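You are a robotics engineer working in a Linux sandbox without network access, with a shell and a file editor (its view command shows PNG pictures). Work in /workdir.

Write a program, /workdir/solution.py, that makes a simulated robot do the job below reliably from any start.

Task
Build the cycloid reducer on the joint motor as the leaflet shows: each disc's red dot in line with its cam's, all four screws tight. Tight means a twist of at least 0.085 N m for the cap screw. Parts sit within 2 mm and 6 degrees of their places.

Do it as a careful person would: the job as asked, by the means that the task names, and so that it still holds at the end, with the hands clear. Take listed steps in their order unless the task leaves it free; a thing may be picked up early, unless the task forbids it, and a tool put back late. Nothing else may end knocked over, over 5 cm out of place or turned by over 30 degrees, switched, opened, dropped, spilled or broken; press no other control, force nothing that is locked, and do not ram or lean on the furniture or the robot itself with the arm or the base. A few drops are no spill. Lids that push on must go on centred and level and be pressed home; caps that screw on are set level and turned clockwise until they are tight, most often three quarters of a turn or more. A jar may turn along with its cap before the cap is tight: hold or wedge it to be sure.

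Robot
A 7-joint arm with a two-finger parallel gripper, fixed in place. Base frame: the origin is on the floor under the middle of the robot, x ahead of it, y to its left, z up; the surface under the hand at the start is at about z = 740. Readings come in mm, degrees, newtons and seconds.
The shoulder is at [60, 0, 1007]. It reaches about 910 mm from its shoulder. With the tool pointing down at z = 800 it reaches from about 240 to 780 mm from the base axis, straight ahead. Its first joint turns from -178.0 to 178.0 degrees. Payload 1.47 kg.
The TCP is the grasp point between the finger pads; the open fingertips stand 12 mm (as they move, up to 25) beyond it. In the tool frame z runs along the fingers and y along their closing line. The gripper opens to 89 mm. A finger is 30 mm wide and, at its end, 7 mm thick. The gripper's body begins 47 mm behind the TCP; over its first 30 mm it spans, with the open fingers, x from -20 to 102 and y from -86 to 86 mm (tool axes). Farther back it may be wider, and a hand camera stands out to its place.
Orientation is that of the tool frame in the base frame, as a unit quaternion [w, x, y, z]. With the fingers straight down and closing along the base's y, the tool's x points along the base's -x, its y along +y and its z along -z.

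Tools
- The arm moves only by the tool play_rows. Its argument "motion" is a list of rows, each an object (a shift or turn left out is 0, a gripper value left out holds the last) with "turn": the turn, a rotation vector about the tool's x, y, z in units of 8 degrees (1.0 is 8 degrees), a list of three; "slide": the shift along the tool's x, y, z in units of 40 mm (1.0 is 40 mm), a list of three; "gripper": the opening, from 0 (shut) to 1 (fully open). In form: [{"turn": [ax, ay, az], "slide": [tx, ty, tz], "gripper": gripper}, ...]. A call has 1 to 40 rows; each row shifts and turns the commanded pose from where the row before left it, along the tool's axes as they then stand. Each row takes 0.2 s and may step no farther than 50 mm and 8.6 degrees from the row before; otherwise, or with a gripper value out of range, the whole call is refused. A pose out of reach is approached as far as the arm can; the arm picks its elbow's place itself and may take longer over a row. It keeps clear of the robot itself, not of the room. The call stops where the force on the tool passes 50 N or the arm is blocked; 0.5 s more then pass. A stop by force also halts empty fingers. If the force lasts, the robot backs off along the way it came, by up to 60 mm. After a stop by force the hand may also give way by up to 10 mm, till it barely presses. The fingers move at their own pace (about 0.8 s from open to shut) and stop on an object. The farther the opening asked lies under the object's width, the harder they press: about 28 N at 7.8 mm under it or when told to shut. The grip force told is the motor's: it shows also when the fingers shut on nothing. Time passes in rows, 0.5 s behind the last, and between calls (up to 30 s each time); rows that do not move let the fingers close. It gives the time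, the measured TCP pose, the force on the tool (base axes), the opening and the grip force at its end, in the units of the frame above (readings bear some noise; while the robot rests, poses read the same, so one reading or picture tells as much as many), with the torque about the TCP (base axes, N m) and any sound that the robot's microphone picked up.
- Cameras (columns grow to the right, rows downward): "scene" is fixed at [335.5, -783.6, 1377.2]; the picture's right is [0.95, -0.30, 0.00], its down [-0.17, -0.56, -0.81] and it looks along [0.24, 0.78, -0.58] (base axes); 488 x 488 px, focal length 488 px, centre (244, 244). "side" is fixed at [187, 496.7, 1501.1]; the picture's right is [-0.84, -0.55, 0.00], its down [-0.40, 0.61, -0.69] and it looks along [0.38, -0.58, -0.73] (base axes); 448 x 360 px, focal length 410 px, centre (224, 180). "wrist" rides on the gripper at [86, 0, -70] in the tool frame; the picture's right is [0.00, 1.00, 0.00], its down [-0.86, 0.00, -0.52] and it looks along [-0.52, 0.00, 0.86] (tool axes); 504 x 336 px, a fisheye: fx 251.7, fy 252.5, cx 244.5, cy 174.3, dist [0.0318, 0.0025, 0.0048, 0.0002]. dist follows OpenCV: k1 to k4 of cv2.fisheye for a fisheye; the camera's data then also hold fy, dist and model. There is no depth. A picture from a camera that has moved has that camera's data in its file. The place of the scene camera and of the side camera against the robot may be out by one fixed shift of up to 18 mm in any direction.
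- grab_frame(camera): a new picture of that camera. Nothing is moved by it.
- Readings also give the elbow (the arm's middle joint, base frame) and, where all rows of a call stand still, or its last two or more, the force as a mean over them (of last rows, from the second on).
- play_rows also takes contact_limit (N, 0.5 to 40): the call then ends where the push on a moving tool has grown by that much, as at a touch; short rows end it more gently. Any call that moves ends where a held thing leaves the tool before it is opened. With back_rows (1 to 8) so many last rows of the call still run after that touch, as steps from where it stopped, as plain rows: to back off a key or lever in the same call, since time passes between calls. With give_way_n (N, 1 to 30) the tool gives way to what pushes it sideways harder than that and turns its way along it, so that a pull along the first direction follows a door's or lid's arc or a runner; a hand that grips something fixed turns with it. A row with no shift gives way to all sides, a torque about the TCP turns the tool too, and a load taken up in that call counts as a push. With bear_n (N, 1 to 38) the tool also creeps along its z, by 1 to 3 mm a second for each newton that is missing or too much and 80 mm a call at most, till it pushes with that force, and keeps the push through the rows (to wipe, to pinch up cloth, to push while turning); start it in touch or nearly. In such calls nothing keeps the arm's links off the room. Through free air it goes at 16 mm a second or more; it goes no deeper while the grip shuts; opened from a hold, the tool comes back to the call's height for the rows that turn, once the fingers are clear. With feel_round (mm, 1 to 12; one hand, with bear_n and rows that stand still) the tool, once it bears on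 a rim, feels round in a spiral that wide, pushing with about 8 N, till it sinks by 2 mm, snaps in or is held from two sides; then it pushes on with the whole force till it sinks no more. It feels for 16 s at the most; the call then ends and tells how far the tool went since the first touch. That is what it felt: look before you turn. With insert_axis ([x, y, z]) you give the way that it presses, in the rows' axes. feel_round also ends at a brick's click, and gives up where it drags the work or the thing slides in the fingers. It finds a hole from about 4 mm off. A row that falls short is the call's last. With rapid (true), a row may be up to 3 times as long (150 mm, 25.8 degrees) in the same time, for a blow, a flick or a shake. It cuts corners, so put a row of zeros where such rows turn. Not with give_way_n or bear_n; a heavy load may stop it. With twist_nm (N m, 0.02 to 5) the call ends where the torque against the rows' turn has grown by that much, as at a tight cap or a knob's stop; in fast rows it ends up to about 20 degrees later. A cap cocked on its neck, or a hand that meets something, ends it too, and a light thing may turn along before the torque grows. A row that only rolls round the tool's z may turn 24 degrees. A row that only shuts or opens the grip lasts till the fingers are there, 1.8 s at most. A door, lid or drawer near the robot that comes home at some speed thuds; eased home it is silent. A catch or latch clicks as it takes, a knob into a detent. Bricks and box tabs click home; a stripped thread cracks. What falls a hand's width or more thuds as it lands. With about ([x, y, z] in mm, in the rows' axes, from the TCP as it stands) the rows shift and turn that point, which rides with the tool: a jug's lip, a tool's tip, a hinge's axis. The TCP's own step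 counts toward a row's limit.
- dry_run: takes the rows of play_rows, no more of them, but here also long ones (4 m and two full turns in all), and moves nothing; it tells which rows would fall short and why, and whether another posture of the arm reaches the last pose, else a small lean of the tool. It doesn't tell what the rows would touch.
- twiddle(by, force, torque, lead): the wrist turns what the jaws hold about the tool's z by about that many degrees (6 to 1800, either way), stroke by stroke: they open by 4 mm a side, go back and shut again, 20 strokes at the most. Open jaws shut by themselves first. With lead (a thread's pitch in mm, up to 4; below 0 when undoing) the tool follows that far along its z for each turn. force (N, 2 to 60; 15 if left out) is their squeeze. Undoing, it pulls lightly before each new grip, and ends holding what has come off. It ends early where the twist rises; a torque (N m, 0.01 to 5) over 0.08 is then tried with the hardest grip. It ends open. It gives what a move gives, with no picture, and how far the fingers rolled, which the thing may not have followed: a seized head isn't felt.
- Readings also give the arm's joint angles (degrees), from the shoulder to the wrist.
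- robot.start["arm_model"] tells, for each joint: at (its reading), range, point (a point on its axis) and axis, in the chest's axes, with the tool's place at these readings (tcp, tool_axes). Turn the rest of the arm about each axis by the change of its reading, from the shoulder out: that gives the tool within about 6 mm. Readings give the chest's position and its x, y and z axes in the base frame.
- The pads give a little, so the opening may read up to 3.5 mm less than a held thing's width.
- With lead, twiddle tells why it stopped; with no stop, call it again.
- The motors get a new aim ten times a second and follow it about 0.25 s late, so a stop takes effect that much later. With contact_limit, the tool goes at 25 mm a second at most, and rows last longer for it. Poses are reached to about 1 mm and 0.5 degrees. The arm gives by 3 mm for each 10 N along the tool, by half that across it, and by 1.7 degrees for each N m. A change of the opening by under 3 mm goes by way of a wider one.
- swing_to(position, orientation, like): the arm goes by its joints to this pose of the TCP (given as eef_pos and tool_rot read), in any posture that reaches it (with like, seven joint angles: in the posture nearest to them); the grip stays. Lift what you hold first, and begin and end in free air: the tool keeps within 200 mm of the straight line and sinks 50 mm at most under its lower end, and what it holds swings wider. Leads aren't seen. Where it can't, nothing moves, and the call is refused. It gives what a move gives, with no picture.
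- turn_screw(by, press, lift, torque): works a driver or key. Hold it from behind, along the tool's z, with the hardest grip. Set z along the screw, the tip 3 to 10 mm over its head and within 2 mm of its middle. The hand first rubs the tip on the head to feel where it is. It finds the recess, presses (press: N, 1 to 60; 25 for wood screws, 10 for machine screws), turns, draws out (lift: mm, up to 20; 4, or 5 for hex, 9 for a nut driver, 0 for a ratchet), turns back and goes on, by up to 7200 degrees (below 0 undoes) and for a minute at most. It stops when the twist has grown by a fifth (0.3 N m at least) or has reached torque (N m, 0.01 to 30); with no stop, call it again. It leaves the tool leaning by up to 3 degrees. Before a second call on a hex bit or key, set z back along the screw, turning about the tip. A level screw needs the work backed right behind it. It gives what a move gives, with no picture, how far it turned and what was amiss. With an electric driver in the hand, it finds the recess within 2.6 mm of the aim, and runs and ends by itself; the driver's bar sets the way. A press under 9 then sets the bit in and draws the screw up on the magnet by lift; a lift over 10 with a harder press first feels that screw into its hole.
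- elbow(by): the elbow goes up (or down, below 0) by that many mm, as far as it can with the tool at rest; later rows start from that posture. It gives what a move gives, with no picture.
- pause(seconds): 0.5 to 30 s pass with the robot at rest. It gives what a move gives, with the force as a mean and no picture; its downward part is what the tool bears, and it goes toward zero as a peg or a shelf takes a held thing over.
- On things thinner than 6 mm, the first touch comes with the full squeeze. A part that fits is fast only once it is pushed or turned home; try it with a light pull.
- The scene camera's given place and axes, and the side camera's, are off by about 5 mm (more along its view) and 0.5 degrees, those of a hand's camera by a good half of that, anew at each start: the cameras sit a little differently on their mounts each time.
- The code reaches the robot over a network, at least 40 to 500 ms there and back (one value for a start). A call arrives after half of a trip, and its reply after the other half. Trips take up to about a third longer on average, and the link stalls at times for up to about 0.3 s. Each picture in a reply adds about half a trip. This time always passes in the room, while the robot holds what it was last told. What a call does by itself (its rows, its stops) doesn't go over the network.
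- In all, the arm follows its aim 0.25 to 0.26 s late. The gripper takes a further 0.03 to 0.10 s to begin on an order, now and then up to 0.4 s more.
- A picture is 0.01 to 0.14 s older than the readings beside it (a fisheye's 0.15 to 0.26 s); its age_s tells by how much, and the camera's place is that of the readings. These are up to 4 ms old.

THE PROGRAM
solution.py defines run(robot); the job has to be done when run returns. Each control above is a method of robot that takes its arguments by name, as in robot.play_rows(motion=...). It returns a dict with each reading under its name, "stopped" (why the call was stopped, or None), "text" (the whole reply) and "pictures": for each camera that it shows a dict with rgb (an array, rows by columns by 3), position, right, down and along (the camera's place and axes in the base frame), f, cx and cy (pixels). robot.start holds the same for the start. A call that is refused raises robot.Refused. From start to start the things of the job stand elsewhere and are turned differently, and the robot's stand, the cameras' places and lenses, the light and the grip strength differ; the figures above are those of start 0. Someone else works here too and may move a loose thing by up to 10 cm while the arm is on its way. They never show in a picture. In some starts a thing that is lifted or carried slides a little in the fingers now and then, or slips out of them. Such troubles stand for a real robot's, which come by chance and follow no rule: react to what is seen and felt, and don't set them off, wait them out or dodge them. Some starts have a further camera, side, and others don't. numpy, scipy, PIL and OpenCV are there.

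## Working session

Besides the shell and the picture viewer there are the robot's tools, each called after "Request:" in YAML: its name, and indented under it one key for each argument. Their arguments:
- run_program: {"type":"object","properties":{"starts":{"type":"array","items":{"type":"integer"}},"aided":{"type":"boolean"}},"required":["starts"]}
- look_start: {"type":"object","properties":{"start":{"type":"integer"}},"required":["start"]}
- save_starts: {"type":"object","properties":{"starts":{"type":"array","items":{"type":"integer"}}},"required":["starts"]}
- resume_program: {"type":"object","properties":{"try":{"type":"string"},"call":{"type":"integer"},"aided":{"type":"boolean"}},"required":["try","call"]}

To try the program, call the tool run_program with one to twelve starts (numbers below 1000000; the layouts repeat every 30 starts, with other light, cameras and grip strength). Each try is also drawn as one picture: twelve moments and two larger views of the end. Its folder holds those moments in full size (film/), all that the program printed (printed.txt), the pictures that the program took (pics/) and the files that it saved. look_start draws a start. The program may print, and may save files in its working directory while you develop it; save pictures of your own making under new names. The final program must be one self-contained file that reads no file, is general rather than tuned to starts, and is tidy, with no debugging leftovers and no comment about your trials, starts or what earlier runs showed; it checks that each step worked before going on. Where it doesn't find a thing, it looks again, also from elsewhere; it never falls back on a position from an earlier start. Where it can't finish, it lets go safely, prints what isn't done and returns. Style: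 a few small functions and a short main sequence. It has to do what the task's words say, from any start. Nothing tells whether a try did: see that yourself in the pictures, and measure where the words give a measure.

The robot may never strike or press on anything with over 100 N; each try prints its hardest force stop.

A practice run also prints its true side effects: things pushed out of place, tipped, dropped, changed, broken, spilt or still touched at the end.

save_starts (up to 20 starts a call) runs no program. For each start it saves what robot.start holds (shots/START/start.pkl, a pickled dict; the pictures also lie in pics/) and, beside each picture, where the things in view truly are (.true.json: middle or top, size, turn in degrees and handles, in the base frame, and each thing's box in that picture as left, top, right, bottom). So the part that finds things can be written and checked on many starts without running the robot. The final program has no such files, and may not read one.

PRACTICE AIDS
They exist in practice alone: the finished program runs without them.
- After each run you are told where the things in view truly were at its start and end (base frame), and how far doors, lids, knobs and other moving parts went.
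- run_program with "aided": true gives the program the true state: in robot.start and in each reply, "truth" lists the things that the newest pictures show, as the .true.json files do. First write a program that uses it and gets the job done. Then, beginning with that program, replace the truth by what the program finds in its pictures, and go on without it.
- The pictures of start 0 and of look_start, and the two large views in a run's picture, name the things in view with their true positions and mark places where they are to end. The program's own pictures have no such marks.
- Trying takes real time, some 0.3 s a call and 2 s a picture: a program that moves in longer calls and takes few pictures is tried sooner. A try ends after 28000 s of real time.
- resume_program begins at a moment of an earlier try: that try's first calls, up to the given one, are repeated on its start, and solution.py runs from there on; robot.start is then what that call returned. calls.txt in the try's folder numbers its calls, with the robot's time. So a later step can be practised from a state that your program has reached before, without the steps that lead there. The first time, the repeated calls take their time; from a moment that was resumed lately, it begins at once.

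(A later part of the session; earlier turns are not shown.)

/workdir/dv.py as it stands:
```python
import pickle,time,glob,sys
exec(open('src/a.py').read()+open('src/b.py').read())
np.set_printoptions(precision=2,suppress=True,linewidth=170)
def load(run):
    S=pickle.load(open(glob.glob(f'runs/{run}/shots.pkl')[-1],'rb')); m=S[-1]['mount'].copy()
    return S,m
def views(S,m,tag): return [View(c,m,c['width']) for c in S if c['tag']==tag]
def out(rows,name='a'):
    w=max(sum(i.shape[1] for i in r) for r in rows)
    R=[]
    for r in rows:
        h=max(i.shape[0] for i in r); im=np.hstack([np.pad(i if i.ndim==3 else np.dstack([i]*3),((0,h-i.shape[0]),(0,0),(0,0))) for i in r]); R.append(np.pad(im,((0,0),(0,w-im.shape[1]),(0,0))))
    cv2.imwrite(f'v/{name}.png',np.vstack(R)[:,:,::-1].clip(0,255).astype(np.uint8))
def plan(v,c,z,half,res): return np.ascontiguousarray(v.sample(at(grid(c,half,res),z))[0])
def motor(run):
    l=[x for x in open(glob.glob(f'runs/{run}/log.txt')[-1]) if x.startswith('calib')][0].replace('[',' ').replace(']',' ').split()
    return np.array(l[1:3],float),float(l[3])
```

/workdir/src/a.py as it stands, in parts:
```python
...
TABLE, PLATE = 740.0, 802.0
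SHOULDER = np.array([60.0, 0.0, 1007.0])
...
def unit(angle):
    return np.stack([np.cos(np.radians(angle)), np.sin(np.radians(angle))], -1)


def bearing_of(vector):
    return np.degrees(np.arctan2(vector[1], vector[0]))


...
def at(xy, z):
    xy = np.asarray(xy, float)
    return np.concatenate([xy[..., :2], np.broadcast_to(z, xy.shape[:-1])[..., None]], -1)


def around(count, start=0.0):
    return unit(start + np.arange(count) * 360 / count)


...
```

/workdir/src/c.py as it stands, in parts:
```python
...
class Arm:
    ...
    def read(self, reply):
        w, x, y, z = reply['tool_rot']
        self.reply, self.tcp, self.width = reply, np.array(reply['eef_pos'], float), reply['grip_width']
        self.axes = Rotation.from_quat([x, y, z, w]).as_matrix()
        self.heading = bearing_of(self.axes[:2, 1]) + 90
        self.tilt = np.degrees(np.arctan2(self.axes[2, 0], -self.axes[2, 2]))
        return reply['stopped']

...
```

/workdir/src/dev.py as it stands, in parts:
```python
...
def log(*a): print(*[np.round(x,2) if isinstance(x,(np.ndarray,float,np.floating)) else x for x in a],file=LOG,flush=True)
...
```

```bash
cd /workdir; cat runs/012_start0/log.txt
```

```text
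[-17.2, 17.9, 12.1, 105.7, -4.4, 56.9, -3.6]
axis 1
[[0.9, 1.4, 2.0, 2.3, 2.2, 2.2, 2.5, 2.4, 2.4, 2.4, 2.1, 2.1, 2.9, 2.8, 2.8, 2.9, 2.5, 3.4, 3.0, 3.0, 3.0, 2.6, 2.7, 2.8, 2.8, 2.4, 3.3, 2.6, 2.7, 2.7, 3.1, 3.2], [-1.1, 0.0, 0.7, 1.3, 0.8, 0.4, 1.2, 0.6, 1.0, 1.4, 0.5, 1.1, 0.4, 0.9, 1.1, 1.5, 0.9, 0.8, 0.8, 1.0, 1.4, 0.7, 0.1, 0.5, 0.1, 1.1, 0.2, 1.2, 0.6, 0.4, 1.0, 1.6], [-0.3, -1.5, -1.4, -1.3, -1.4, -1.4, -1.3, -1.4, -1.4, -1.4, -1.3, -1.2, -1.4, -1.5, -2.7, -2.6, -2.5, -1.2, -1.6, -1.5, -1.5, -1.6, -1.2, -0.9, -1.0, -0.9, -1.9, -2.0, -1.9, -0.5, -0.4, -0.8]]
axis 0
[[2.8, 2.5, 2.9, 2.9, 2.5, 3.1, 2.8, 3.1, 3.5, 3.5, 3.2, 3.6, 3.2, 3.6, 3.6, 2.9, 3.5, 3.9, 3.7, 4.1, 3.1, 3.7, 2.9, 3.3, 2.9, 2.5, 2.1, 3.1, 3.5, 3.0, 3.2, 3.1], [0.5, 0.6, 0.3, 1.2, 1.1, 0.9, 0.9, 0.6, 0.6, 2.0, 0.8, 1.0, 1.5, 1.4, 1.2, 1.5, 1.4, 1.4, 1.6, 1.6, 0.8, 0.9, 0.3, 0.3, 0.3, 0.3, 0.4, 1.1, 0.6, 0.6, 1.1, 1.8], [-0.6, -0.5, -0.5, -1.7, -1.6, -2.9, -2.6, -2.7, -2.7, -2.6, -2.5, -2.4, -2.7, -2.8, -1.3, -1.5, -1.3, -1.4, -1.4, -1.5, -1.6, -1.4, -1.6, -1.5, -1.5, -1.5, -1.5, -1.6, -1.7, -1.9, -1.5, -1.0]]
down
[[4.4, 3.8, 3.9, 2.8, 2.8, 2.7, 2.7, 3.1, 3.1, 3.6, 3.3, 3.5, 3.8, 3.7, 2.8], [1.4, 0.2, 0.3, 0.5, 0.4, 0.6, 0.4, 0.9, 1.6, 1.5, 1.0, 0.8, 0.9, 0.9, 1.2], [-1.1, -1.7, -1.8, -1.7, -2.1, -2.1, -2.1, -1.2, -1.4, -1.5, -0.4, -0.8, -1.3, -1.7, -1.7]] [-18.8, 21.0, 14.1, 107.1, -6.2, 52.8, -2.2]
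rest [[3.0, 3.0, 3.0, 3.0], [1.2, 1.2, 1.2, 1.2], [-1.4, -1.4, -1.4, -1.3]]
plain
[[1.26 0.89 1.17 0.74 0.98 1.09 0.16]
 [0.58 1.35 1.26 1.08 0.09 0.64 0.16]
 [1.75 1.16 0.59 0.39 0.73 2.58 0.11]
 [2.   1.18 0.25 1.64 0.29 0.68 0.11]
 [1.27 0.23 0.44 1.24 0.55 0.19 0.16]
 [1.41 0.82 0.79 0.45 0.91 0.94 0.32]]
dither
[[0.11 0.23 0.31 1.28 0.74 0.92 0.34]
 [3.6  0.83 0.42 0.64 1.2  1.82 0.  ]
 [2.26 1.49 0.94 0.52 0.28 0.37 0.11]
 [2.53 0.46 1.18 0.44 1.2  0.9  0.  ]
 [2.93 0.43 0.41 0.86 0.8  1.   0.41]
 [2.68 1.31 1.67 1.85 1.29 2.39 0.23]]
descend
[[0.96 0.98 0.61 0.39 0.67 0.75 0.11]
 [2.19 0.49 1.07 0.25 1.17 1.47 0.23]
 [1.76 0.85 0.53 0.63 0.8  1.15 0.23]
 [2.11 0.6  0.69 0.32 1.07 0.34 0.26]
 [0.94 1.25 0.53 0.53 0.31 1.23 0.23]
 [1.12 0.29 0.76 0.11 0.35 2.01 0.11]]
dither descend
[[1.09 1.71 0.68 0.45 0.79 0.6  0.23]
 [3.29 1.11 2.07 1.38 0.42 0.93 0.34]
 [2.19 1.05 0.61 1.39 1.31 1.51 0.11]
 [1.81 0.55 0.63 0.58 0.47 0.42 0.36]
 [2.03 0.62 1.81 1.8  0.14 1.13 0.11]
 [2.07 0.04 0.75 1.08 1.53 0.57 0.  ]]
```

```bash
cd /workdir; cat > src/b.py <<'E'
# ---------------------------------------------------------------- pictures

class View:
    """A picture with its camera; mount is the camera's small turn and shift on its seat."""

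    def __init__(self, picture, mount, opening=None):
        self.picture, self.mount = picture, mount
        self.clear = picture['rgb'].max(2) > 0
        if opening is not None:
            row, column = np.indices(self.clear.shape)
            aside = abs(column - picture['cx'])
            self.clear &= (row < 190) | (row < 315) & ((aside < 0.9 * opening) | (aside > opening + row - 165))

    def place(self):
        axes = np.column_stack([self.picture[name] for name in ('right', 'down', 'along')])
        turn = Rotation.from_rotvec(self.mount[:3], degrees=True).as_matrix()
        return self.picture['position'] + axes @ self.mount[3:], axes @ turn

    def project(self, points):
        lens, (eye, axes) = self.picture, self.place()
        x, y, z = np.moveaxis((points - eye) @ axes, -1, 0)
        scale = 1 / np.maximum(z, 1e-3)
        if 'dist' in lens:
            off_axis = np.hypot(x, y) + 1e-9
            angle = np.arctan2(off_axis, z)
            scale = angle * np.polyval([*lens['dist'][::-1], 1], angle ** 2) / off_axis
        return np.stack([lens['f'] * x * scale + lens['cx'],
                         lens.get('fy', lens['f']) * y * scale + lens['cy']], -1)

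    def sample(self, points):
        """The colours at a table of points, and which of them are in sight."""
        pixels = np.float32(self.project(points))
        colour = cv2.remap(np.float32(self.picture['rgb']), pixels, None, cv2.INTER_CUBIC, None, cv2.BORDER_REPLICATE)
        return colour.clip(0), cv2.remap(np.uint8(self.clear), pixels, None, cv2.INTER_NEAREST) > 0


def tones(colour):
    """Brightness, warmth (red over blue) and redness (against yellow), as logarithms."""
    red, green, blue = np.moveaxis(np.log(np.float32(colour) + 8), -1, 0)
    return np.array([(red + green + blue) / 3, red - blue, red - 2 * green + blue])


def grid(middle, half, step=CELL):
    line = np.arange(-half, half + step / 2, step)
    return np.stack(np.meshgrid(middle[0] + line, middle[1] + line), -1)


def disc(outer, inner=-1.0):
    distance = np.linalg.norm(grid((0, 0), np.ceil(outer / CELL) * CELL), axis=2)
    return np.uint8((distance <= outer) & (distance > inner))


def ring(plan, outer, inner=-1.0):
    """Mean of a plan over a ring round each cell."""
    kernel = disc(outer, inner)
    return cv2.filter2D(np.float32(plan), -1, kernel / kernel.sum())


def beside(plan, offsets):
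    """The values of a plan at these offsets from each cell."""
    return np.array([cv2.warpAffine(plan, np.float32([[1, 0, -x], [0, 1, -y]]), plan.shape[::-1],
                                    borderMode=cv2.BORDER_REPLICATE) for x, y in np.array(offsets) / CELL])


def blend(views, cells, z, score=lambda *planes: np.array(planes), doubt=1e-4):
    """Mean over the views of a score of their tones at height z; views from straight above count most."""
    total, weight = 0, doubt
    for view in views:
        eye = view.place()[0]
        colour, seen = view.sample(at(cells, z))
        share = seen * np.exp(-2 * ((cells - eye[:2]) ** 2).sum(2) / (eye[2] - z) ** 2)
        total, weight = total + share * score(*tones(colour)), weight + share
    return np.float32(total / weight)


def fit_circle(view, middle, z, radius, reach=1.5):
    """Middle of a level round edge near the one given, and the misfit."""
    normals = around(36)
    for span in (reach, 1.0, 1.0):
        offsets = np.arange(-span - 0.3, span + 0.35, 0.1)
        colour = view.sample(at(middle + (radius + offsets[:, None]) * normals[:, None], z))[0]
        slope = np.linalg.norm(np.gradient(cv2.GaussianBlur(np.sqrt(colour + 10), (0, 1), 3), axis=1), axis=2)
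        edge = offsets[3 + slope[:, 3:-3].argmax(1)]
        fit = least_squares(lambda q: normals @ q[:2] + q[2] - edge, np.zeros(3), loss='cauchy', f_scale=0.3)
        middle = middle + fit.x[:2]
    return middle, np.median(abs(fit.fun))


def dot_bearing(views, middle, z, radius):
    """The way from middle to a red dot about that far from it."""
    cells = grid(middle, radius + 4, 0.25)
    red = cv2.GaussianBlur(blend(views, cells, z, lambda light, warm, red: red + warm), (0, 0), 2)
    band = abs(np.linalg.norm(cells - middle, axis=2) - radius) < 1.5
    peak = cells[band][red[band].argmax()]
    near = np.linalg.norm(cells - peak, axis=2) < 4
    weight = (red[near] - (red[band].max() + np.median(red[band])) / 2).clip(0)
    return bearing_of(weight @ cells[near] / weight.sum() - middle)


# ---------------------------------------------------------------- the motor

def table_direction(view):
    """Azimuth of the middle of the blue table top."""
    light, warm, _ = tones(view.picture['rgb'])
    white = np.median(warm[light > np.percentile(light, 75)])
    angles = np.arange(-150.0, 150.0)
    colour, seen = view.sample(at(SHOULDER[:2] + np.arange(330, 830, 5)[:, None, None] * unit(angles), TABLE))
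    blue = seen & (tones(colour)[1] < white - 0.12)
    return np.percentile(angles[np.nonzero(blue)[1]], [3, 97]).mean()


def hole_pattern(dark, count, radius):
    """Per cell, the score and turn of a ring of dark holes with light between them."""
    turns = np.linspace(0, 360 / count, 12, endpoint=False)
    scores = np.array([np.sort(beside(dark, radius * around(count, turn)), 0)[:count // 3].mean(0)
                       - beside(dark, radius * around(count, turn + 180 / count)).mean(0) for turn in turns])
    return scores.max(0), turns[scores.argmax(0)]


def pits(light, warm, red):
    return cv2.morphologyEx(ring(light, 3), cv2.MORPH_BLACKHAT, disc(9)).clip(0, 0.25)


def find_plate(views, cells):
    """Middle of the eight holes in the motor's plate, the way to its red dot, and a score."""
    score, turn = hole_pattern(blend(views, cells, PLATE, pits, 0.1), 8, 35)
    best = np.unravel_index(score.argmax(), score.shape)
    ways = turn[best] + np.arange(0, 360, 45)
    rim = cells[best] + np.arange(41, 47)[:, None, None] * unit(np.ravel(ways[:, None] + np.arange(-4, 5)))
    return cells[best], ways[blend(views, rim, PLATE)[2].max(0).argmax() // 9], score.max()


def plate_holes(middle, turn):
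    """Roller holes, then screw holes."""
    return middle + np.vstack([35 * around(8, turn), 53.03 * around(4, turn + 45)])


def calibrate(views, middle, turn):
    """Fits the plate's place and the hand camera's mount (shared by the views) to the plate's holes."""
    mount, radii, z = views[0].mount, [6.9] * 8 + [3.6] * 4, PLATE - 0.7
    state = np.r_[mount, middle, turn]

    def misfit(q):
        mount[:] = q[:6]
        holes = at(plate_holes(q[6:8], q[8])[:count], z)
        errors = [view.project(holes) - found for view, found in zip(views, pixels)]
        return np.r_[np.ravel(errors) / 0.3, q[:3] / 0.3, q[3:6] / 3]

    for count, reach in ((8, 2.5), (12, 1.5), (12, 1.0)):
        pixels = []
        for view in views:
            holes = plate_holes(state[6:8], state[8])[:count]
            if count == 8:
                holes += find_plate([view], grid(middle, 60))[0] - middle
            found = [fit_circle(view, hole, z, radius, reach)[0] for hole, radius in zip(holes, radii)]
            pixels.append(view.project(at(found, z)))
        state = least_squares(misfit, state, loss='soft_l1').x
    return state[6:8], state[8], 0.3 * np.median(abs(misfit(state)))


E
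sed -i 's/^CAMERA = .*/&\nCELL = 1.5/' src/a.py
cat > det.py <<'E'
def spots(light,warm,red):
    pale=ring(warm+light/2,2)
    return (ring(pale,4.5)-np.sort(beside(pale,9.5*around(12)),0)[-4]).clip(-.05,.18)
def heads(light,warm,red):
    return (np.sort(beside(light,9*around(12)),0)[4]-ring(light,4)).clip(0,1.)
def bars(light,warm,free):
    pale=ring(warm+light/2,3); out=[]; turns=np.arange(0,180,7.5)
    for a in turns:
        sides=10*around(2,a+90)
        c=np.minimum(pale-beside(pale,sides).max(0),beside(free,sides).min(0))
        along=beside(c,np.outer([-17,-8,0,8,17,-30,30],unit(a)))
        out.append(np.sort(along[:5],0)[:2].mean(0)-along[5:].max(0).clip(0))
    return np.max(out,0),turns[np.argmax(out,0)]
def scores(V,cells,free):
    l,w,r=blend(V,cells,TABLE+10)
    fw=blend(V,cells,TABLE+31)[1]; cl=blend(V,cells,TABLE+54)[0]
    return {
     'reducer cover':(50,ring(cl,40,23)-ring(cl,19)),
     'output flange':(25,ring(fw,34,28)-ring(fw,24)),
     'ball bearing':(20,ring(r,18,14)-np.maximum(ring(r,10),ring(r,26,22))),
     'brass cam':(10,np.minimum(ring(r,18,13)-ring(r,9),ring(w,9)-ring(w,18,13))),
     'black cam':(10,np.minimum(ring(l,17,13)-ring(l,9),6*(ring(r,9,3)-ring(r,17,12)))),
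     'cycloid disc':(30,np.minimum(hole_pattern(-ring(l,3),4,18.4)[0],3*(ring(w,27,12)-ring(w,38,33)))),
     'lying':(6,bars(l,w,free)[0]),
     'steel roller':(6,blend(V,cells,TABLE+44,spots,.1)),
     'cap screw':(0,blend(V,cells,800,heads,.1))}
def peaks(score,cells,n,gap):
    score=score.copy(); out=[]
    for _ in range(n):
        i=np.unravel_index(score.argmax(),score.shape); out.append((cells[i],score[i])); score[np.linalg.norm(cells-cells[i],axis=2)<gap]=-9
    return out
E
cat > t.py <<'E'
from dv import *
exec(open('det.py').read())
import json
for s in eval(sys.argv[1]):
    S,m=load(f'011_start{s}'); M,turn=motor(f'011_start{s}'); V=views(S,m,'survey'); T=json.load(open(f'shots/{s%30}/pics/000_scene.true.json'))['things']
    cells=grid(M,520); t0=time.time()
    ref=np.median(blend(V,grid(M,150,5),TABLE).reshape(3,-1),1)
    free=blend(V,cells,TABLE+5,lambda l,w,r:(w<ref[1]+.09)&(w>ref[1]-.5)&(l>ref[0]-1),.1)
    print(s,end=' ')
    room=np.linalg.norm(cells-M,axis=2)-55
    for k,(rad,sc) in scores(V,cells,free).items():
        sc=sc*(room>rad-3)*(np.linalg.norm(cells-SHOULDER[:2],axis=2)<860)
        if rad: sc=sc*(ring(free,rad+15,rad+3)>.25)
        tr=[np.array(t['centre'][:2]) for t in T if (t['name']==k and not t['tilt']>45) or (k=='lying' and t['tilt']>45)]
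        if k=='cap screw':
            P=peaks(sc,cells,6,12); good=[p for p in P if np.linalg.norm(p[0]-tr[0])<65]; bad=[p for p in P if np.linalg.norm(p[0]-tr[0])>=65]; print('| scr',len(good),np.array([p[1] for p in good])[-1:],np.array([p[1] for p in bad[:1]]),end=''); continue
        P=peaks(sc,cells,len(tr)+1,max(2*rad,25 if k=='lying' else 0))
        d=[min([np.linalg.norm(p[0]-t) for t in tr]+[99]) for p in P]
        good=[(p[1],e) for p,e in zip(P,d) if e<8]; bad=[p for p,e in zip(P,d) if e>=8]
        for t in tr: room=np.minimum(room,np.linalg.norm(cells-t,axis=2)-rad)
        print('|',k.split()[-1][:4],'MISS'*(len(good)<len(tr)),'%.2f'%min([g[0] for g in good]+[9]),'%.2f'%bad[0][1],'%.0f'%max([g[1] for g in good]+[0]),end=' ')
    print(' %.0fs'%(time.time()-t0),flush=True)
E
export OMP_NUM_THREADS=1; python3 t.py "range(42,48)" > o1.txt & python3 t.py "range(48,54)" > o2.txt; wait; cat o1.txt o2.txt
```

```text
42 | cove  1.40 0.58 2 | flan  0.67 0.12 1 | bear  0.30 0.07 2 | cam  0.24 0.02 0 | cam  0.89 0.19 2 | disc  0.56 0.23 2 | lyin  0.29 0.05 1 | roll  0.16 0.12 3 | scr 4 [0.85] [0.61] 17s
43 | cove  1.40 0.49 1 | flan  0.58 0.08 1 | bear  0.30 0.04 3 | cam  0.13 0.02 5 | cam  0.70 0.17 2 | disc  0.45 0.19 4 | lyin  9.00 0.05 0 | roll  0.13 0.14 3 | scr 4 [0.65] [0.65] 16s
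44 | cove  1.61 0.41 2 | flan  0.83 0.19 3 | bear  0.32 0.05 2 | cam  0.26 0.04 1 | cam  0.82 0.19 1 | disc  0.56 0.21 1 | lyin  0.41 0.07 2 | roll  0.14 0.14 2 | scr 4 [0.84] [0.49] 14s
45 | cove  1.26 0.52 2 | flan  0.51 0.10 3 | bear  0.33 0.05 0 | cam  0.24 0.04 4 | cam  0.97 0.18 0 | disc  0.49 0.18 3 | lyin  9.00 0.22 0 | roll MISS 0.15 0.13 2 | scr 4 [0.9] [0.63] 16s
46 | cove MISS 9.00 2.08 0 | flan MISS 9.00 0.70 0 | bear  0.34 0.05 1 | cam  0.24 0.02 1 | cam  0.82 0.17 2 | disc  0.30 0.18 2 | lyin  9.00 0.23 0 | roll  0.14 0.14 2 | scr 4 [0.66] [0.69] 16s
47 | cove MISS 9.00 2.11 0 | flan MISS 9.00 0.64 0 | bear  0.34 0.06 0 | cam  0.30 0.03 2 | cam  0.68 0.24 4 | disc  0.60 0.21 2 | lyin  9.00 0.27 0 | roll  0.16 0.13 4 | scr 4 [0.84] [0.58] 16s
48 | cove  1.54 1.23 1 | flan  0.64 0.11 3 | bear  0.33 0.08 1 | cam  0.35 0.02 0 | cam  0.88 0.23 3 | disc  0.62 0.23 2 | lyin  0.39 0.15 1 | roll  0.15 0.13 3 | scr 4 [0.83] [0.6] 16s
49 | cove  0.96 0.50 1 | flan  0.60 0.17 1 | bear  0.24 0.06 0 | cam  0.22 0.05 3 | cam  0.87 0.17 3 | disc  0.40 0.18 2 | lyin  9.00 0.08 0 | roll  0.14 0.12 3 | scr 4 [0.66] [0.61] 16s
50 | cove  1.71 0.45 1 | flan  0.66 0.14 1 | bear  0.36 0.06 1 | cam  0.27 0.05 2 | cam  0.91 0.15 3 | disc  0.41 0.17 3 | lyin  9.00 0.10 0 | roll  0.16 0.14 2 | scr 4 [0.88] [0.57] 16s
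51 | cove  1.25 0.48 2 | flan  0.73 0.12 3 | bear  0.32 0.05 1 | cam  0.28 0.04 4 | cam  0.75 0.17 2 | disc  0.47 0.18 3 | lyin  9.00 0.18 0 | roll MISS 0.17 0.14 2 | scr 4 [0.91] [0.59] 15s
52 | cove MISS 9.00 2.01 0 | flan  0.69 0.12 2 | bear  0.29 0.05 2 | cam  0.23 0.03 2 | cam  0.77 0.18 1 | disc  0.43 0.19 2 | lyin  9.00 0.23 0 | roll  0.15 0.14 3 | scr 4 [0.67] [0.6] 17s
53 | cove  1.46 1.34 1 | flan  0.57 0.12 4 | bear  0.30 0.05 1 | cam  0.17 0.03 3 | cam  0.78 0.16 3 | disc  0.55 0.19 3 | lyin  9.00 0.19 0 | roll MISS 0.16 0.13 2 | scr 4 [0.73] [0.58] 17s
```

```bash
cd /workdir && ls && ls src runs && cat src/a.py src/b.py
```

```text
det.py
dv.py
exp.py
lib0.py
lib1.py
lib2.py
mont.py
o1.txt
o2.txt
pics
rect.py
runs
sh.py
shots
solution.py
src
start0
t.py
up.py
v
vis0.py
runs:
003_start0
004_start16
005_start0
006_start30
006_start31
006_start32
006_start33
006_start34
006_start35
006_start36
006_start37
006_start38
006_start39
006_start40
006_start41
007_start0
008_start0
009_start0
010_start0
011_start42
011_start43
011_start44
011_start45
011_start46
011_start47
011_start48
011_start49
011_start50
011_start51
011_start52
011_start53
012_start0

src:
a.py
b.py
c.py
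dev.py
"""Builds the cycloid reducer on the joint motor. Lengths are in mm, angles in degrees."""
import cv2
import numpy as np
from scipy.optimize import least_squares
from scipy.spatial.transform import Rotation

TABLE, PLATE = 740.0, 802.0
SHOULDER = np.array([60.0, 0.0, 1007.0])
CAMERA = np.array([86.0, 0.0, -70.0])
CELL = 1.5


# ---------------------------------------------------------------- geometry

def unit(angle):
    return np.stack([np.cos(np.radians(angle)), np.sin(np.radians(angle))], -1)


def bearing_of(vector):
    return np.degrees(np.arctan2(vector[1], vector[0]))


def wrap(angle, period=360):
    return (angle + period / 2) % period - period / 2


def azimuth(point):
    return bearing_of(point[:2] - SHOULDER[:2])


def at(xy, z):
    xy = np.asarray(xy, float)
    return np.concatenate([xy[..., :2], np.broadcast_to(z, xy.shape[:-1])[..., None]], -1)


def around(count, start=0.0):
    return unit(start + np.arange(count) * 360 / count)


def hand_axes(heading, tilt=0.0):
    """Fingers down, the camera's side towards heading, the fingers tilted to that side."""
    return Rotation.from_euler('ZYX', [heading, -tilt, 180], degrees=True).as_matrix()


def finger_reach(opening):
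    """How far the fingertips stand beyond the TCP."""
    return np.sqrt(56.7 ** 2 - ((opening - 17) / 2) ** 2) - 31.7


# ---------------------------------------------------------------- pictures

class View:
    """A picture with its camera; mount is the camera's small turn and shift on its seat."""

    def __init__(self, picture, mount, opening=None):
        self.picture, self.mount = picture, mount
        self.clear = picture['rgb'].max(2) > 0
        if opening is not None:
            row, column = np.indices(self.clear.shape)
            aside = abs(column - picture['cx'])
            self.clear &= (row < 190) | (row < 315) & ((aside < 0.9 * opening) | (aside > opening + row - 165))

    def place(self):
        axes = np.column_stack([self.picture[name] for name in ('right', 'down', 'along')])
        turn = Rotation.from_rotvec(self.mount[:3], degrees=True).as_matrix()
        return self.picture['position'] + axes @ self.mount[3:], axes @ turn

    def project(self, points):
        lens, (eye, axes) = self.picture, self.place()
        x, y, z = np.moveaxis((points - eye) @ axes, -1, 0)
        scale = 1 / np.maximum(z, 1e-3)
        if 'dist' in lens:
            off_axis = np.hypot(x, y) + 1e-9
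            angle = np.arctan2(off_axis, z)
            scale = angle * np.polyval([*lens['dist'][::-1], 1], angle ** 2) / off_axis
        return np.stack([lens['f'] * x * scale + lens['cx'],
                         lens.get('fy', lens['f']) * y * scale + lens['cy']], -1)

    def sample(self, points):
        """The colours at a table of points, and which of them are in sight."""
        pixels = np.float32(self.project(points))
        colour = cv2.remap(np.float32(self.picture['rgb']), pixels, None, cv2.INTER_CUBIC, None, cv2.BORDER_REPLICATE)
        return colour.clip(0), cv2.remap(np.uint8(self.clear), pixels, None, cv2.INTER_NEAREST) > 0


def tones(colour):
    """Brightness, warmth (red over blue) and redness (against yellow), as logarithms."""
    red, green, blue = np.moveaxis(np.log(np.float32(colour) + 8), -1, 0)
    return np.array([(red + green + blue) / 3, red - blue, red - 2 * green + blue])


def grid(middle, half, step=CELL):
    line = np.arange(-half, half + step / 2, step)
    return np.stack(np.meshgrid(middle[0] + line, middle[1] + line), -1)


def disc(outer, inner=-1.0):
    distance = np.linalg.norm(grid((0, 0), np.ceil(outer / CELL) * CELL), axis=2)
    return np.uint8((distance <= outer) & (distance > inner))


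def ring(plan, outer, inner=-1.0):
    """Mean of a plan over a ring round each cell."""
    kernel = disc(outer, inner)
    return cv2.filter2D(np.float32(plan), -1, kernel / kernel.sum())


def beside(plan, offsets):
    """The values of a plan at these offsets from each cell."""
    return np.array([cv2.warpAffine(plan, np.float32([[1, 0, -x], [0, 1, -y]]), plan.shape[::-1],
                                    borderMode=cv2.BORDER_REPLICATE) for x, y in np.array(offsets) / CELL])


def blend(views, cells, z, score=lambda *planes: np.array(planes), doubt=1e-4):
    """Mean over the views of a score of their tones at height z; views from straight above count most."""
    total, weight = 0, doubt
    for view in views:
        eye = view.place()[0]
        colour, seen = view.sample(at(cells, z))
        share = seen * np.exp(-2 * ((cells - eye[:2]) ** 2).sum(2) / (eye[2] - z) ** 2)
        total, weight = total + share * score(*tones(colour)), weight + share
    return np.float32(total / weight)


def fit_circle(view, middle, z, radius, reach=1.5):
    """Middle of a level round edge near the one given, and the misfit."""
    normals = around(36)
    for span in (reach, 1.0, 1.0):
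        offsets = np.arange(-span - 0.3, span + 0.35, 0.1)
        colour = view.sample(at(middle + (radius + offsets[:, None]) * normals[:, None], z))[0]
        slope = np.linalg.norm(np.gradient(cv2.GaussianBlur(np.sqrt(colour + 10), (0, 1), 3), axis=1), axis=2)
        edge = offsets[3 + slope[:, 3:-3].argmax(1)]
        fit = least_squares(lambda q: normals @ q[:2] + q[2] - edge, np.zeros(3), loss='cauchy', f_scale=0.3)
        middle = middle + fit.x[:2]
    return middle, np.median(abs(fit.fun))


def dot_bearing(views, middle, z, radius):
    """The way from middle to a red dot about that far from it."""
    cells = grid(middle, radius + 4, 0.25)
    red = cv2.GaussianBlur(blend(views, cells, z, lambda light, warm, red: red + warm), (0, 0), 2)
    band = abs(np.linalg.norm(cells - middle, axis=2) - radius) < 1.5
    peak = cells[band][red[band].argmax()]
    near = np.linalg.norm(cells - peak, axis=2) < 4
    weight = (red[near] - (red[band].max() + np.median(red[band])) / 2).clip(0)
    return bearing_of(weight @ cells[near] / weight.sum() - middle)


# ---------------------------------------------------------------- the motor

def table_direction(view):
    """Azimuth of the middle of the blue table top."""
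    light, warm, _ = tones(view.picture['rgb'])
    white = np.median(warm[light > np.percentile(light, 75)])
    angles = np.arange(-150.0, 150.0)
    colour, seen = view.sample(at(SHOULDER[:2] + np.arange(330, 830, 5)[:, None, None] * unit(angles), TABLE))
    blue = seen & (tones(colour)[1] < white - 0.12)
    return np.percentile(angles[np.nonzero(blue)[1]], [3, 97]).mean()


def hole_pattern(dark, count, radius):
    """Per cell, the score and turn of a ring of dark holes with light between them."""
    turns = np.linspace(0, 360 / count, 12, endpoint=False)
    scores = np.array([np.sort(beside(dark, radius * around(count, turn)), 0)[:count // 3].mean(0)
                       - beside(dark, radius * around(count, turn + 180 / count)).mean(0) for turn in turns])
    return scores.max(0), turns[scores.argmax(0)]


def pits(light, warm, red):
    return cv2.morphologyEx(ring(light, 3), cv2.MORPH_BLACKHAT, disc(9)).clip(0, 0.25)


def find_plate(views, cells):
    """Middle of the eight holes in the motor's plate, the way to its red dot, and a score."""
    score, turn = hole_pattern(blend(views, cells, PLATE, pits, 0.1), 8, 35)
    best = np.unravel_index(score.argmax(), score.shape)
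    ways = turn[best] + np.arange(0, 360, 45)
    rim = cells[best] + np.arange(41, 47)[:, None, None] * unit(np.ravel(ways[:, None] + np.arange(-4, 5)))
    return cells[best], ways[blend(views, rim, PLATE)[2].max(0).argmax() // 9], score.max()


def plate_holes(middle, turn):
    """Roller holes, then screw holes."""
    return middle + np.vstack([35 * around(8, turn), 53.03 * around(4, turn + 45)])


def calibrate(views, middle, turn):
    """Fits the plate's place and the hand camera's mount (shared by the views) to the plate's holes."""
    mount, radii, z = views[0].mount, [6.9] * 8 + [3.6] * 4, PLATE - 0.7
    state = np.r_[mount, middle, turn]

    def misfit(q):
        mount[:] = q[:6]
        holes = at(plate_holes(q[6:8], q[8])[:count], z)
        errors = [view.project(holes) - found for view, found in zip(views, pixels)]
        return np.r_[np.ravel(errors) / 0.3, q[:3] / 0.3, q[3:6] / 3]

    for count, reach in ((8, 2.5), (12, 1.5), (12, 1.0)):
        pixels = []
        for view in views:
            holes = plate_holes(state[6:8], state[8])[:count]
            if count == 8:
                holes += find_plate([view], grid(middle, 60))[0] - middle
            found = [fit_circle(view, hole, z, radius, reach)[0] for hole, radius in zip(holes, radii)]
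            pixels.append(view.project(at(found, z)))
        state = least_squares(misfit, state, loss='soft_l1').x
    return state[6:8], state[8], 0.3 * np.median(abs(misfit(state)))
```

```bash
cd /workdir && cat src/c.py src/dev.py && cat det.py && cat t.py && cat dv.py && cat sh.py
```

```text
# ---------------------------------------------------------------- arm

class Arm:
    """The robot's calls, with the last readings at hand."""

    def __init__(self, robot):
        self.robot, self.mount = robot, np.zeros(6)
        self.read(robot.start)

    def read(self, reply):
        w, x, y, z = reply['tool_rot']
        self.reply, self.tcp, self.width = reply, np.array(reply['eef_pos'], float), reply['grip_width']
        self.axes = Rotation.from_quat([x, y, z, w]).as_matrix()
        self.heading = bearing_of(self.axes[:2, 1]) + 90
        self.tilt = np.degrees(np.arctan2(self.axes[2, 0], -self.axes[2, 2]))
        return reply['stopped']

    def play(self, rows, **options):
        return self.read(self.robot.play_rows(motion=rows, **options))

    def move(self, tcp, heading=None, tilt=0.0, opening=None, step=45, rest=0, **options):
        """Goes in a straight line, rolling the way that keeps the last joint in its range."""
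        heading = self.heading if heading is None else heading
        first = azimuth(self.tcp) + wrap(self.heading - azimuth(self.tcp))
        last = azimuth(tcp) + wrap(heading - azimuth(tcp))
        way = tcp - self.tcp
        count = int(max(np.linalg.norm(way) / step, np.hypot(last - first, tilt - self.tilt) / 7.5)) + 1
        rows, axes = [], self.axes
        for share in np.arange(1, count + 1) / count:
            after = hand_axes(first + share * (last - first), self.tilt + share * (tilt - self.tilt))
            rows.append({'slide': (way @ axes / count / 40).tolist(),
                         'turn': (Rotation.from_matrix(axes.T @ after).as_rotvec(degrees=True) / 8).tolist()})
            axes = after
        if opening is not None:
            rows[0]['gripper'] = opening / 89
        rows += [{}] * rest
        return any(self.play(rows[i:i + 40], **options) for i in range(0, len(rows), 40))

    def grip(self, opening):
        self.play([{'gripper': opening / 89}])

    def unwind(self):
        """Takes the posture with the elbow up and the camera outwards."""
        way = azimuth(self.tcp)
        x, y, z, w = Rotation.from_matrix(hand_axes(way)).as_quat().tolist()
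        place = at(SHOULDER[:2] + 400 * unit(way), 1030).tolist()
        self.read(self.robot.swing_to(position=place, orientation=[w, x, y, z], like=[way, 0, 0, 110, 0, 70, 0]))

    def look(self):
        return View(self.robot.grab_frame(camera='wrist')['pictures']['wrist'], self.mount, self.width)

    def look_from(self, eye, heading, tilt):
        self.move(eye - hand_axes(heading, tilt) @ CAMERA, heading, tilt, rest=1)
        return self.look()


import pickle
LOG=open('log.txt','w')
def log(*a): print(*[np.round(x,2) if isinstance(x,(np.ndarray,float,np.floating)) else x for x in a],file=LOG,flush=True)
SHOTS=[]; TAG=['']
def _look(self):
    r=self.robot.grab_frame(camera='wrist'); c=r['pictures']['wrist']
    c.update(tcp=self.tcp,R=self.axes,tag=TAG[0],truth=r.get('truth'),width=self.width,mount=self.mount.copy(),t=self.reply['t']); SHOTS.append(c)
    return View(c,self.mount,self.width)
Arm.look=_look
def save(): pickle.dump(SHOTS,open('shots.pkl','wb'))
def spots(light,warm,red):
    pale=ring(warm+light/2,2)
    return (ring(pale,4.5)-np.sort(beside(pale,9.5*around(12)),0)[-4]).clip(-.05,.18)
def heads(light,warm,red):
    return (np.sort(beside(light,9*around(12)),0)[4]-ring(light,4)).clip(0,1.)
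def bars(light,warm,free):
    pale=ring(warm+light/2,3); out=[]; turns=np.arange(0,180,7.5)
    for a in turns:
        sides=10*around(2,a+90)
        c=np.minimum(pale-beside(pale,sides).max(0),beside(free,sides).min(0))
        along=beside(c,np.outer([-17,-8,0,8,17,-30,30],unit(a)))
        out.append(np.sort(along[:5],0)[:2].mean(0)-along[5:].max(0).clip(0))
    return np.max(out,0),turns[np.argmax(out,0)]
def scores(V,cells,free):
    l,w,r=blend(V,cells,TABLE+10)
    fw=blend(V,cells,TABLE+31)[1]; cl=blend(V,cells,TABLE+54)[0]
    return {
     'reducer cover':(50,ring(cl,40,23)-ring(cl,19)),
     'output flange':(25,ring(fw,34,28)-ring(fw,24)),
     'ball bearing':(20,ring(r,18,14)-np.maximum(ring(r,10),ring(r,26,22))),
     'brass cam':(10,np.minimum(ring(r,18,13)-ring(r,9),ring(w,9)-ring(w,18,13))),
     'black cam':(10,np.minimum(ring(l,17,13)-ring(l,9),6*(ring(r,9,3)-ring(r,17,12)))),
     'cycloid disc':(30,np.minimum(hole_pattern(-ring(l,3),4,18.4)[0],3*(ring(w,27,12)-ring(w,38,33)))),
     'lying':(6,bars(l,w,free)[0]),
     'steel roller':(6,blend(V,cells,TABLE+44,spots,.1)),
     'cap screw':(0,blend(V,cells,800,heads,.1))}
def peaks(score,cells,n,gap):
    score=score.copy(); out=[]
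    for _ in range(n):
        i=np.unravel_index(score.argmax(),score.shape); out.append((cells[i],score[i])); score[np.linalg.norm(cells-cells[i],axis=2)<gap]=-9
    return out
from dv import *
exec(open('det.py').read())
import json
for s in eval(sys.argv[1]):
    S,m=load(f'011_start{s}'); M,turn=motor(f'011_start{s}'); V=views(S,m,'survey'); T=json.load(open(f'shots/{s%30}/pics/000_scene.true.json'))['things']
    cells=grid(M,520); t0=time.time()
    ref=np.median(blend(V,grid(M,150,5),TABLE).reshape(3,-1),1)
    free=blend(V,cells,TABLE+5,lambda l,w,r:(w<ref[1]+.09)&(w>ref[1]-.5)&(l>ref[0]-1),.1)
    print(s,end=' ')
    room=np.linalg.norm(cells-M,axis=2)-55
    for k,(rad,sc) in scores(V,cells,free).items():
        sc=sc*(room>rad-3)*(np.linalg.norm(cells-SHOULDER[:2],axis=2)<860)
        if rad: sc=sc*(ring(free,rad+15,rad+3)>.25)
        tr=[np.array(t['centre'][:2]) for t in T if (t['name']==k and not t['tilt']>45) or (k=='lying' and t['tilt']>45)]
        if k=='cap screw':
            P=peaks(sc,cells,6,12); good=[p for p in P if np.linalg.norm(p[0]-tr[0])<65]; bad=[p for p in P if np.linalg.norm(p[0]-tr[0])>=65]; print('| scr',len(good),np.array([p[1] for p in good])[-1:],np.array([p[1] for p in bad[:1]]),end=''); continue
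        P=peaks(sc,cells,len(tr)+1,max(2*rad,25 if k=='lying' else 0))
        d=[min([np.linalg.norm(p[0]-t) for t in tr]+[99]) for p in P]
        good=[(p[1],e) for p,e in zip(P,d) if e<8]; bad=[p for p,e in zip(P,d) if e>=8]
        for t in tr: room=np.minimum(room,np.linalg.norm(cells-t,axis=2)-rad)
        print('|',k.split()[-1][:4],'MISS'*(len(good)<len(tr)),'%.2f'%min([g[0] for g in good]+[9]),'%.2f'%bad[0][1],'%.0f'%max([g[1] for g in good]+[0]),end=' ')
    print(' %.0fs'%(time.time()-t0),flush=True)
import pickle,time,glob,sys
exec(open('src/a.py').read()+open('src/b.py').read())
np.set_printoptions(precision=2,suppress=True,linewidth=170)
def load(run):
    S=pickle.load(open(glob.glob(f'runs/{run}/shots.pkl')[-1],'rb')); m=S[-1]['mount'].copy()
    return S,m
def views(S,m,tag): return [View(c,m,c['width']) for c in S if c['tag']==tag]
def out(rows,name='a'):
    w=max(sum(i.shape[1] for i in r) for r in rows)
    R=[]
    for r in rows:
        h=max(i.shape[0] for i in r); im=np.hstack([np.pad(i if i.ndim==3 else np.dstack([i]*3),((0,h-i.shape[0]),(0,0),(0,0))) for i in r]); R.append(np.pad(im,((0,0),(0,w-im.shape[1]),(0,0))))
    cv2.imwrite(f'v/{name}.png',np.vstack(R)[:,:,::-1].clip(0,255).astype(np.uint8))
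def plan(v,c,z,half,res): return np.ascontiguousarray(v.sample(at(grid(c,half,res),z))[0])
def motor(run):
    l=[x for x in open(glob.glob(f'runs/{run}/log.txt')[-1]) if x.startswith('calib')][0].replace('[',' ').replace(']',' ').split()
    return np.array(l[1:3],float),float(l[3])
import pickle,cv2,numpy as np,sys
S=pickle.load(open(sys.argv[1]+'/shots.pkl','rb'))
idx=eval(sys.argv[2]) if len(sys.argv)>2 else range(len(S))
cols=int(sys.argv[3]) if len(sys.argv)>3 else 3
ims=[]
for i in idx:
    im=np.ascontiguousarray(S[i]['rgb']); im=cv2.resize(im,(504,336)); cv2.putText(im,f"{i} {S[i].get('tag')}",(5,20),0,.6,(255,0,0),2); ims.append(im)
while len(ims)%cols: ims.append(ims[0]*0)
cv2.imwrite('v/a.png',np.vstack([np.hstack(ims[i:i+cols]) for i in range(0,len(ims),cols)])[:,:,::-1])
```

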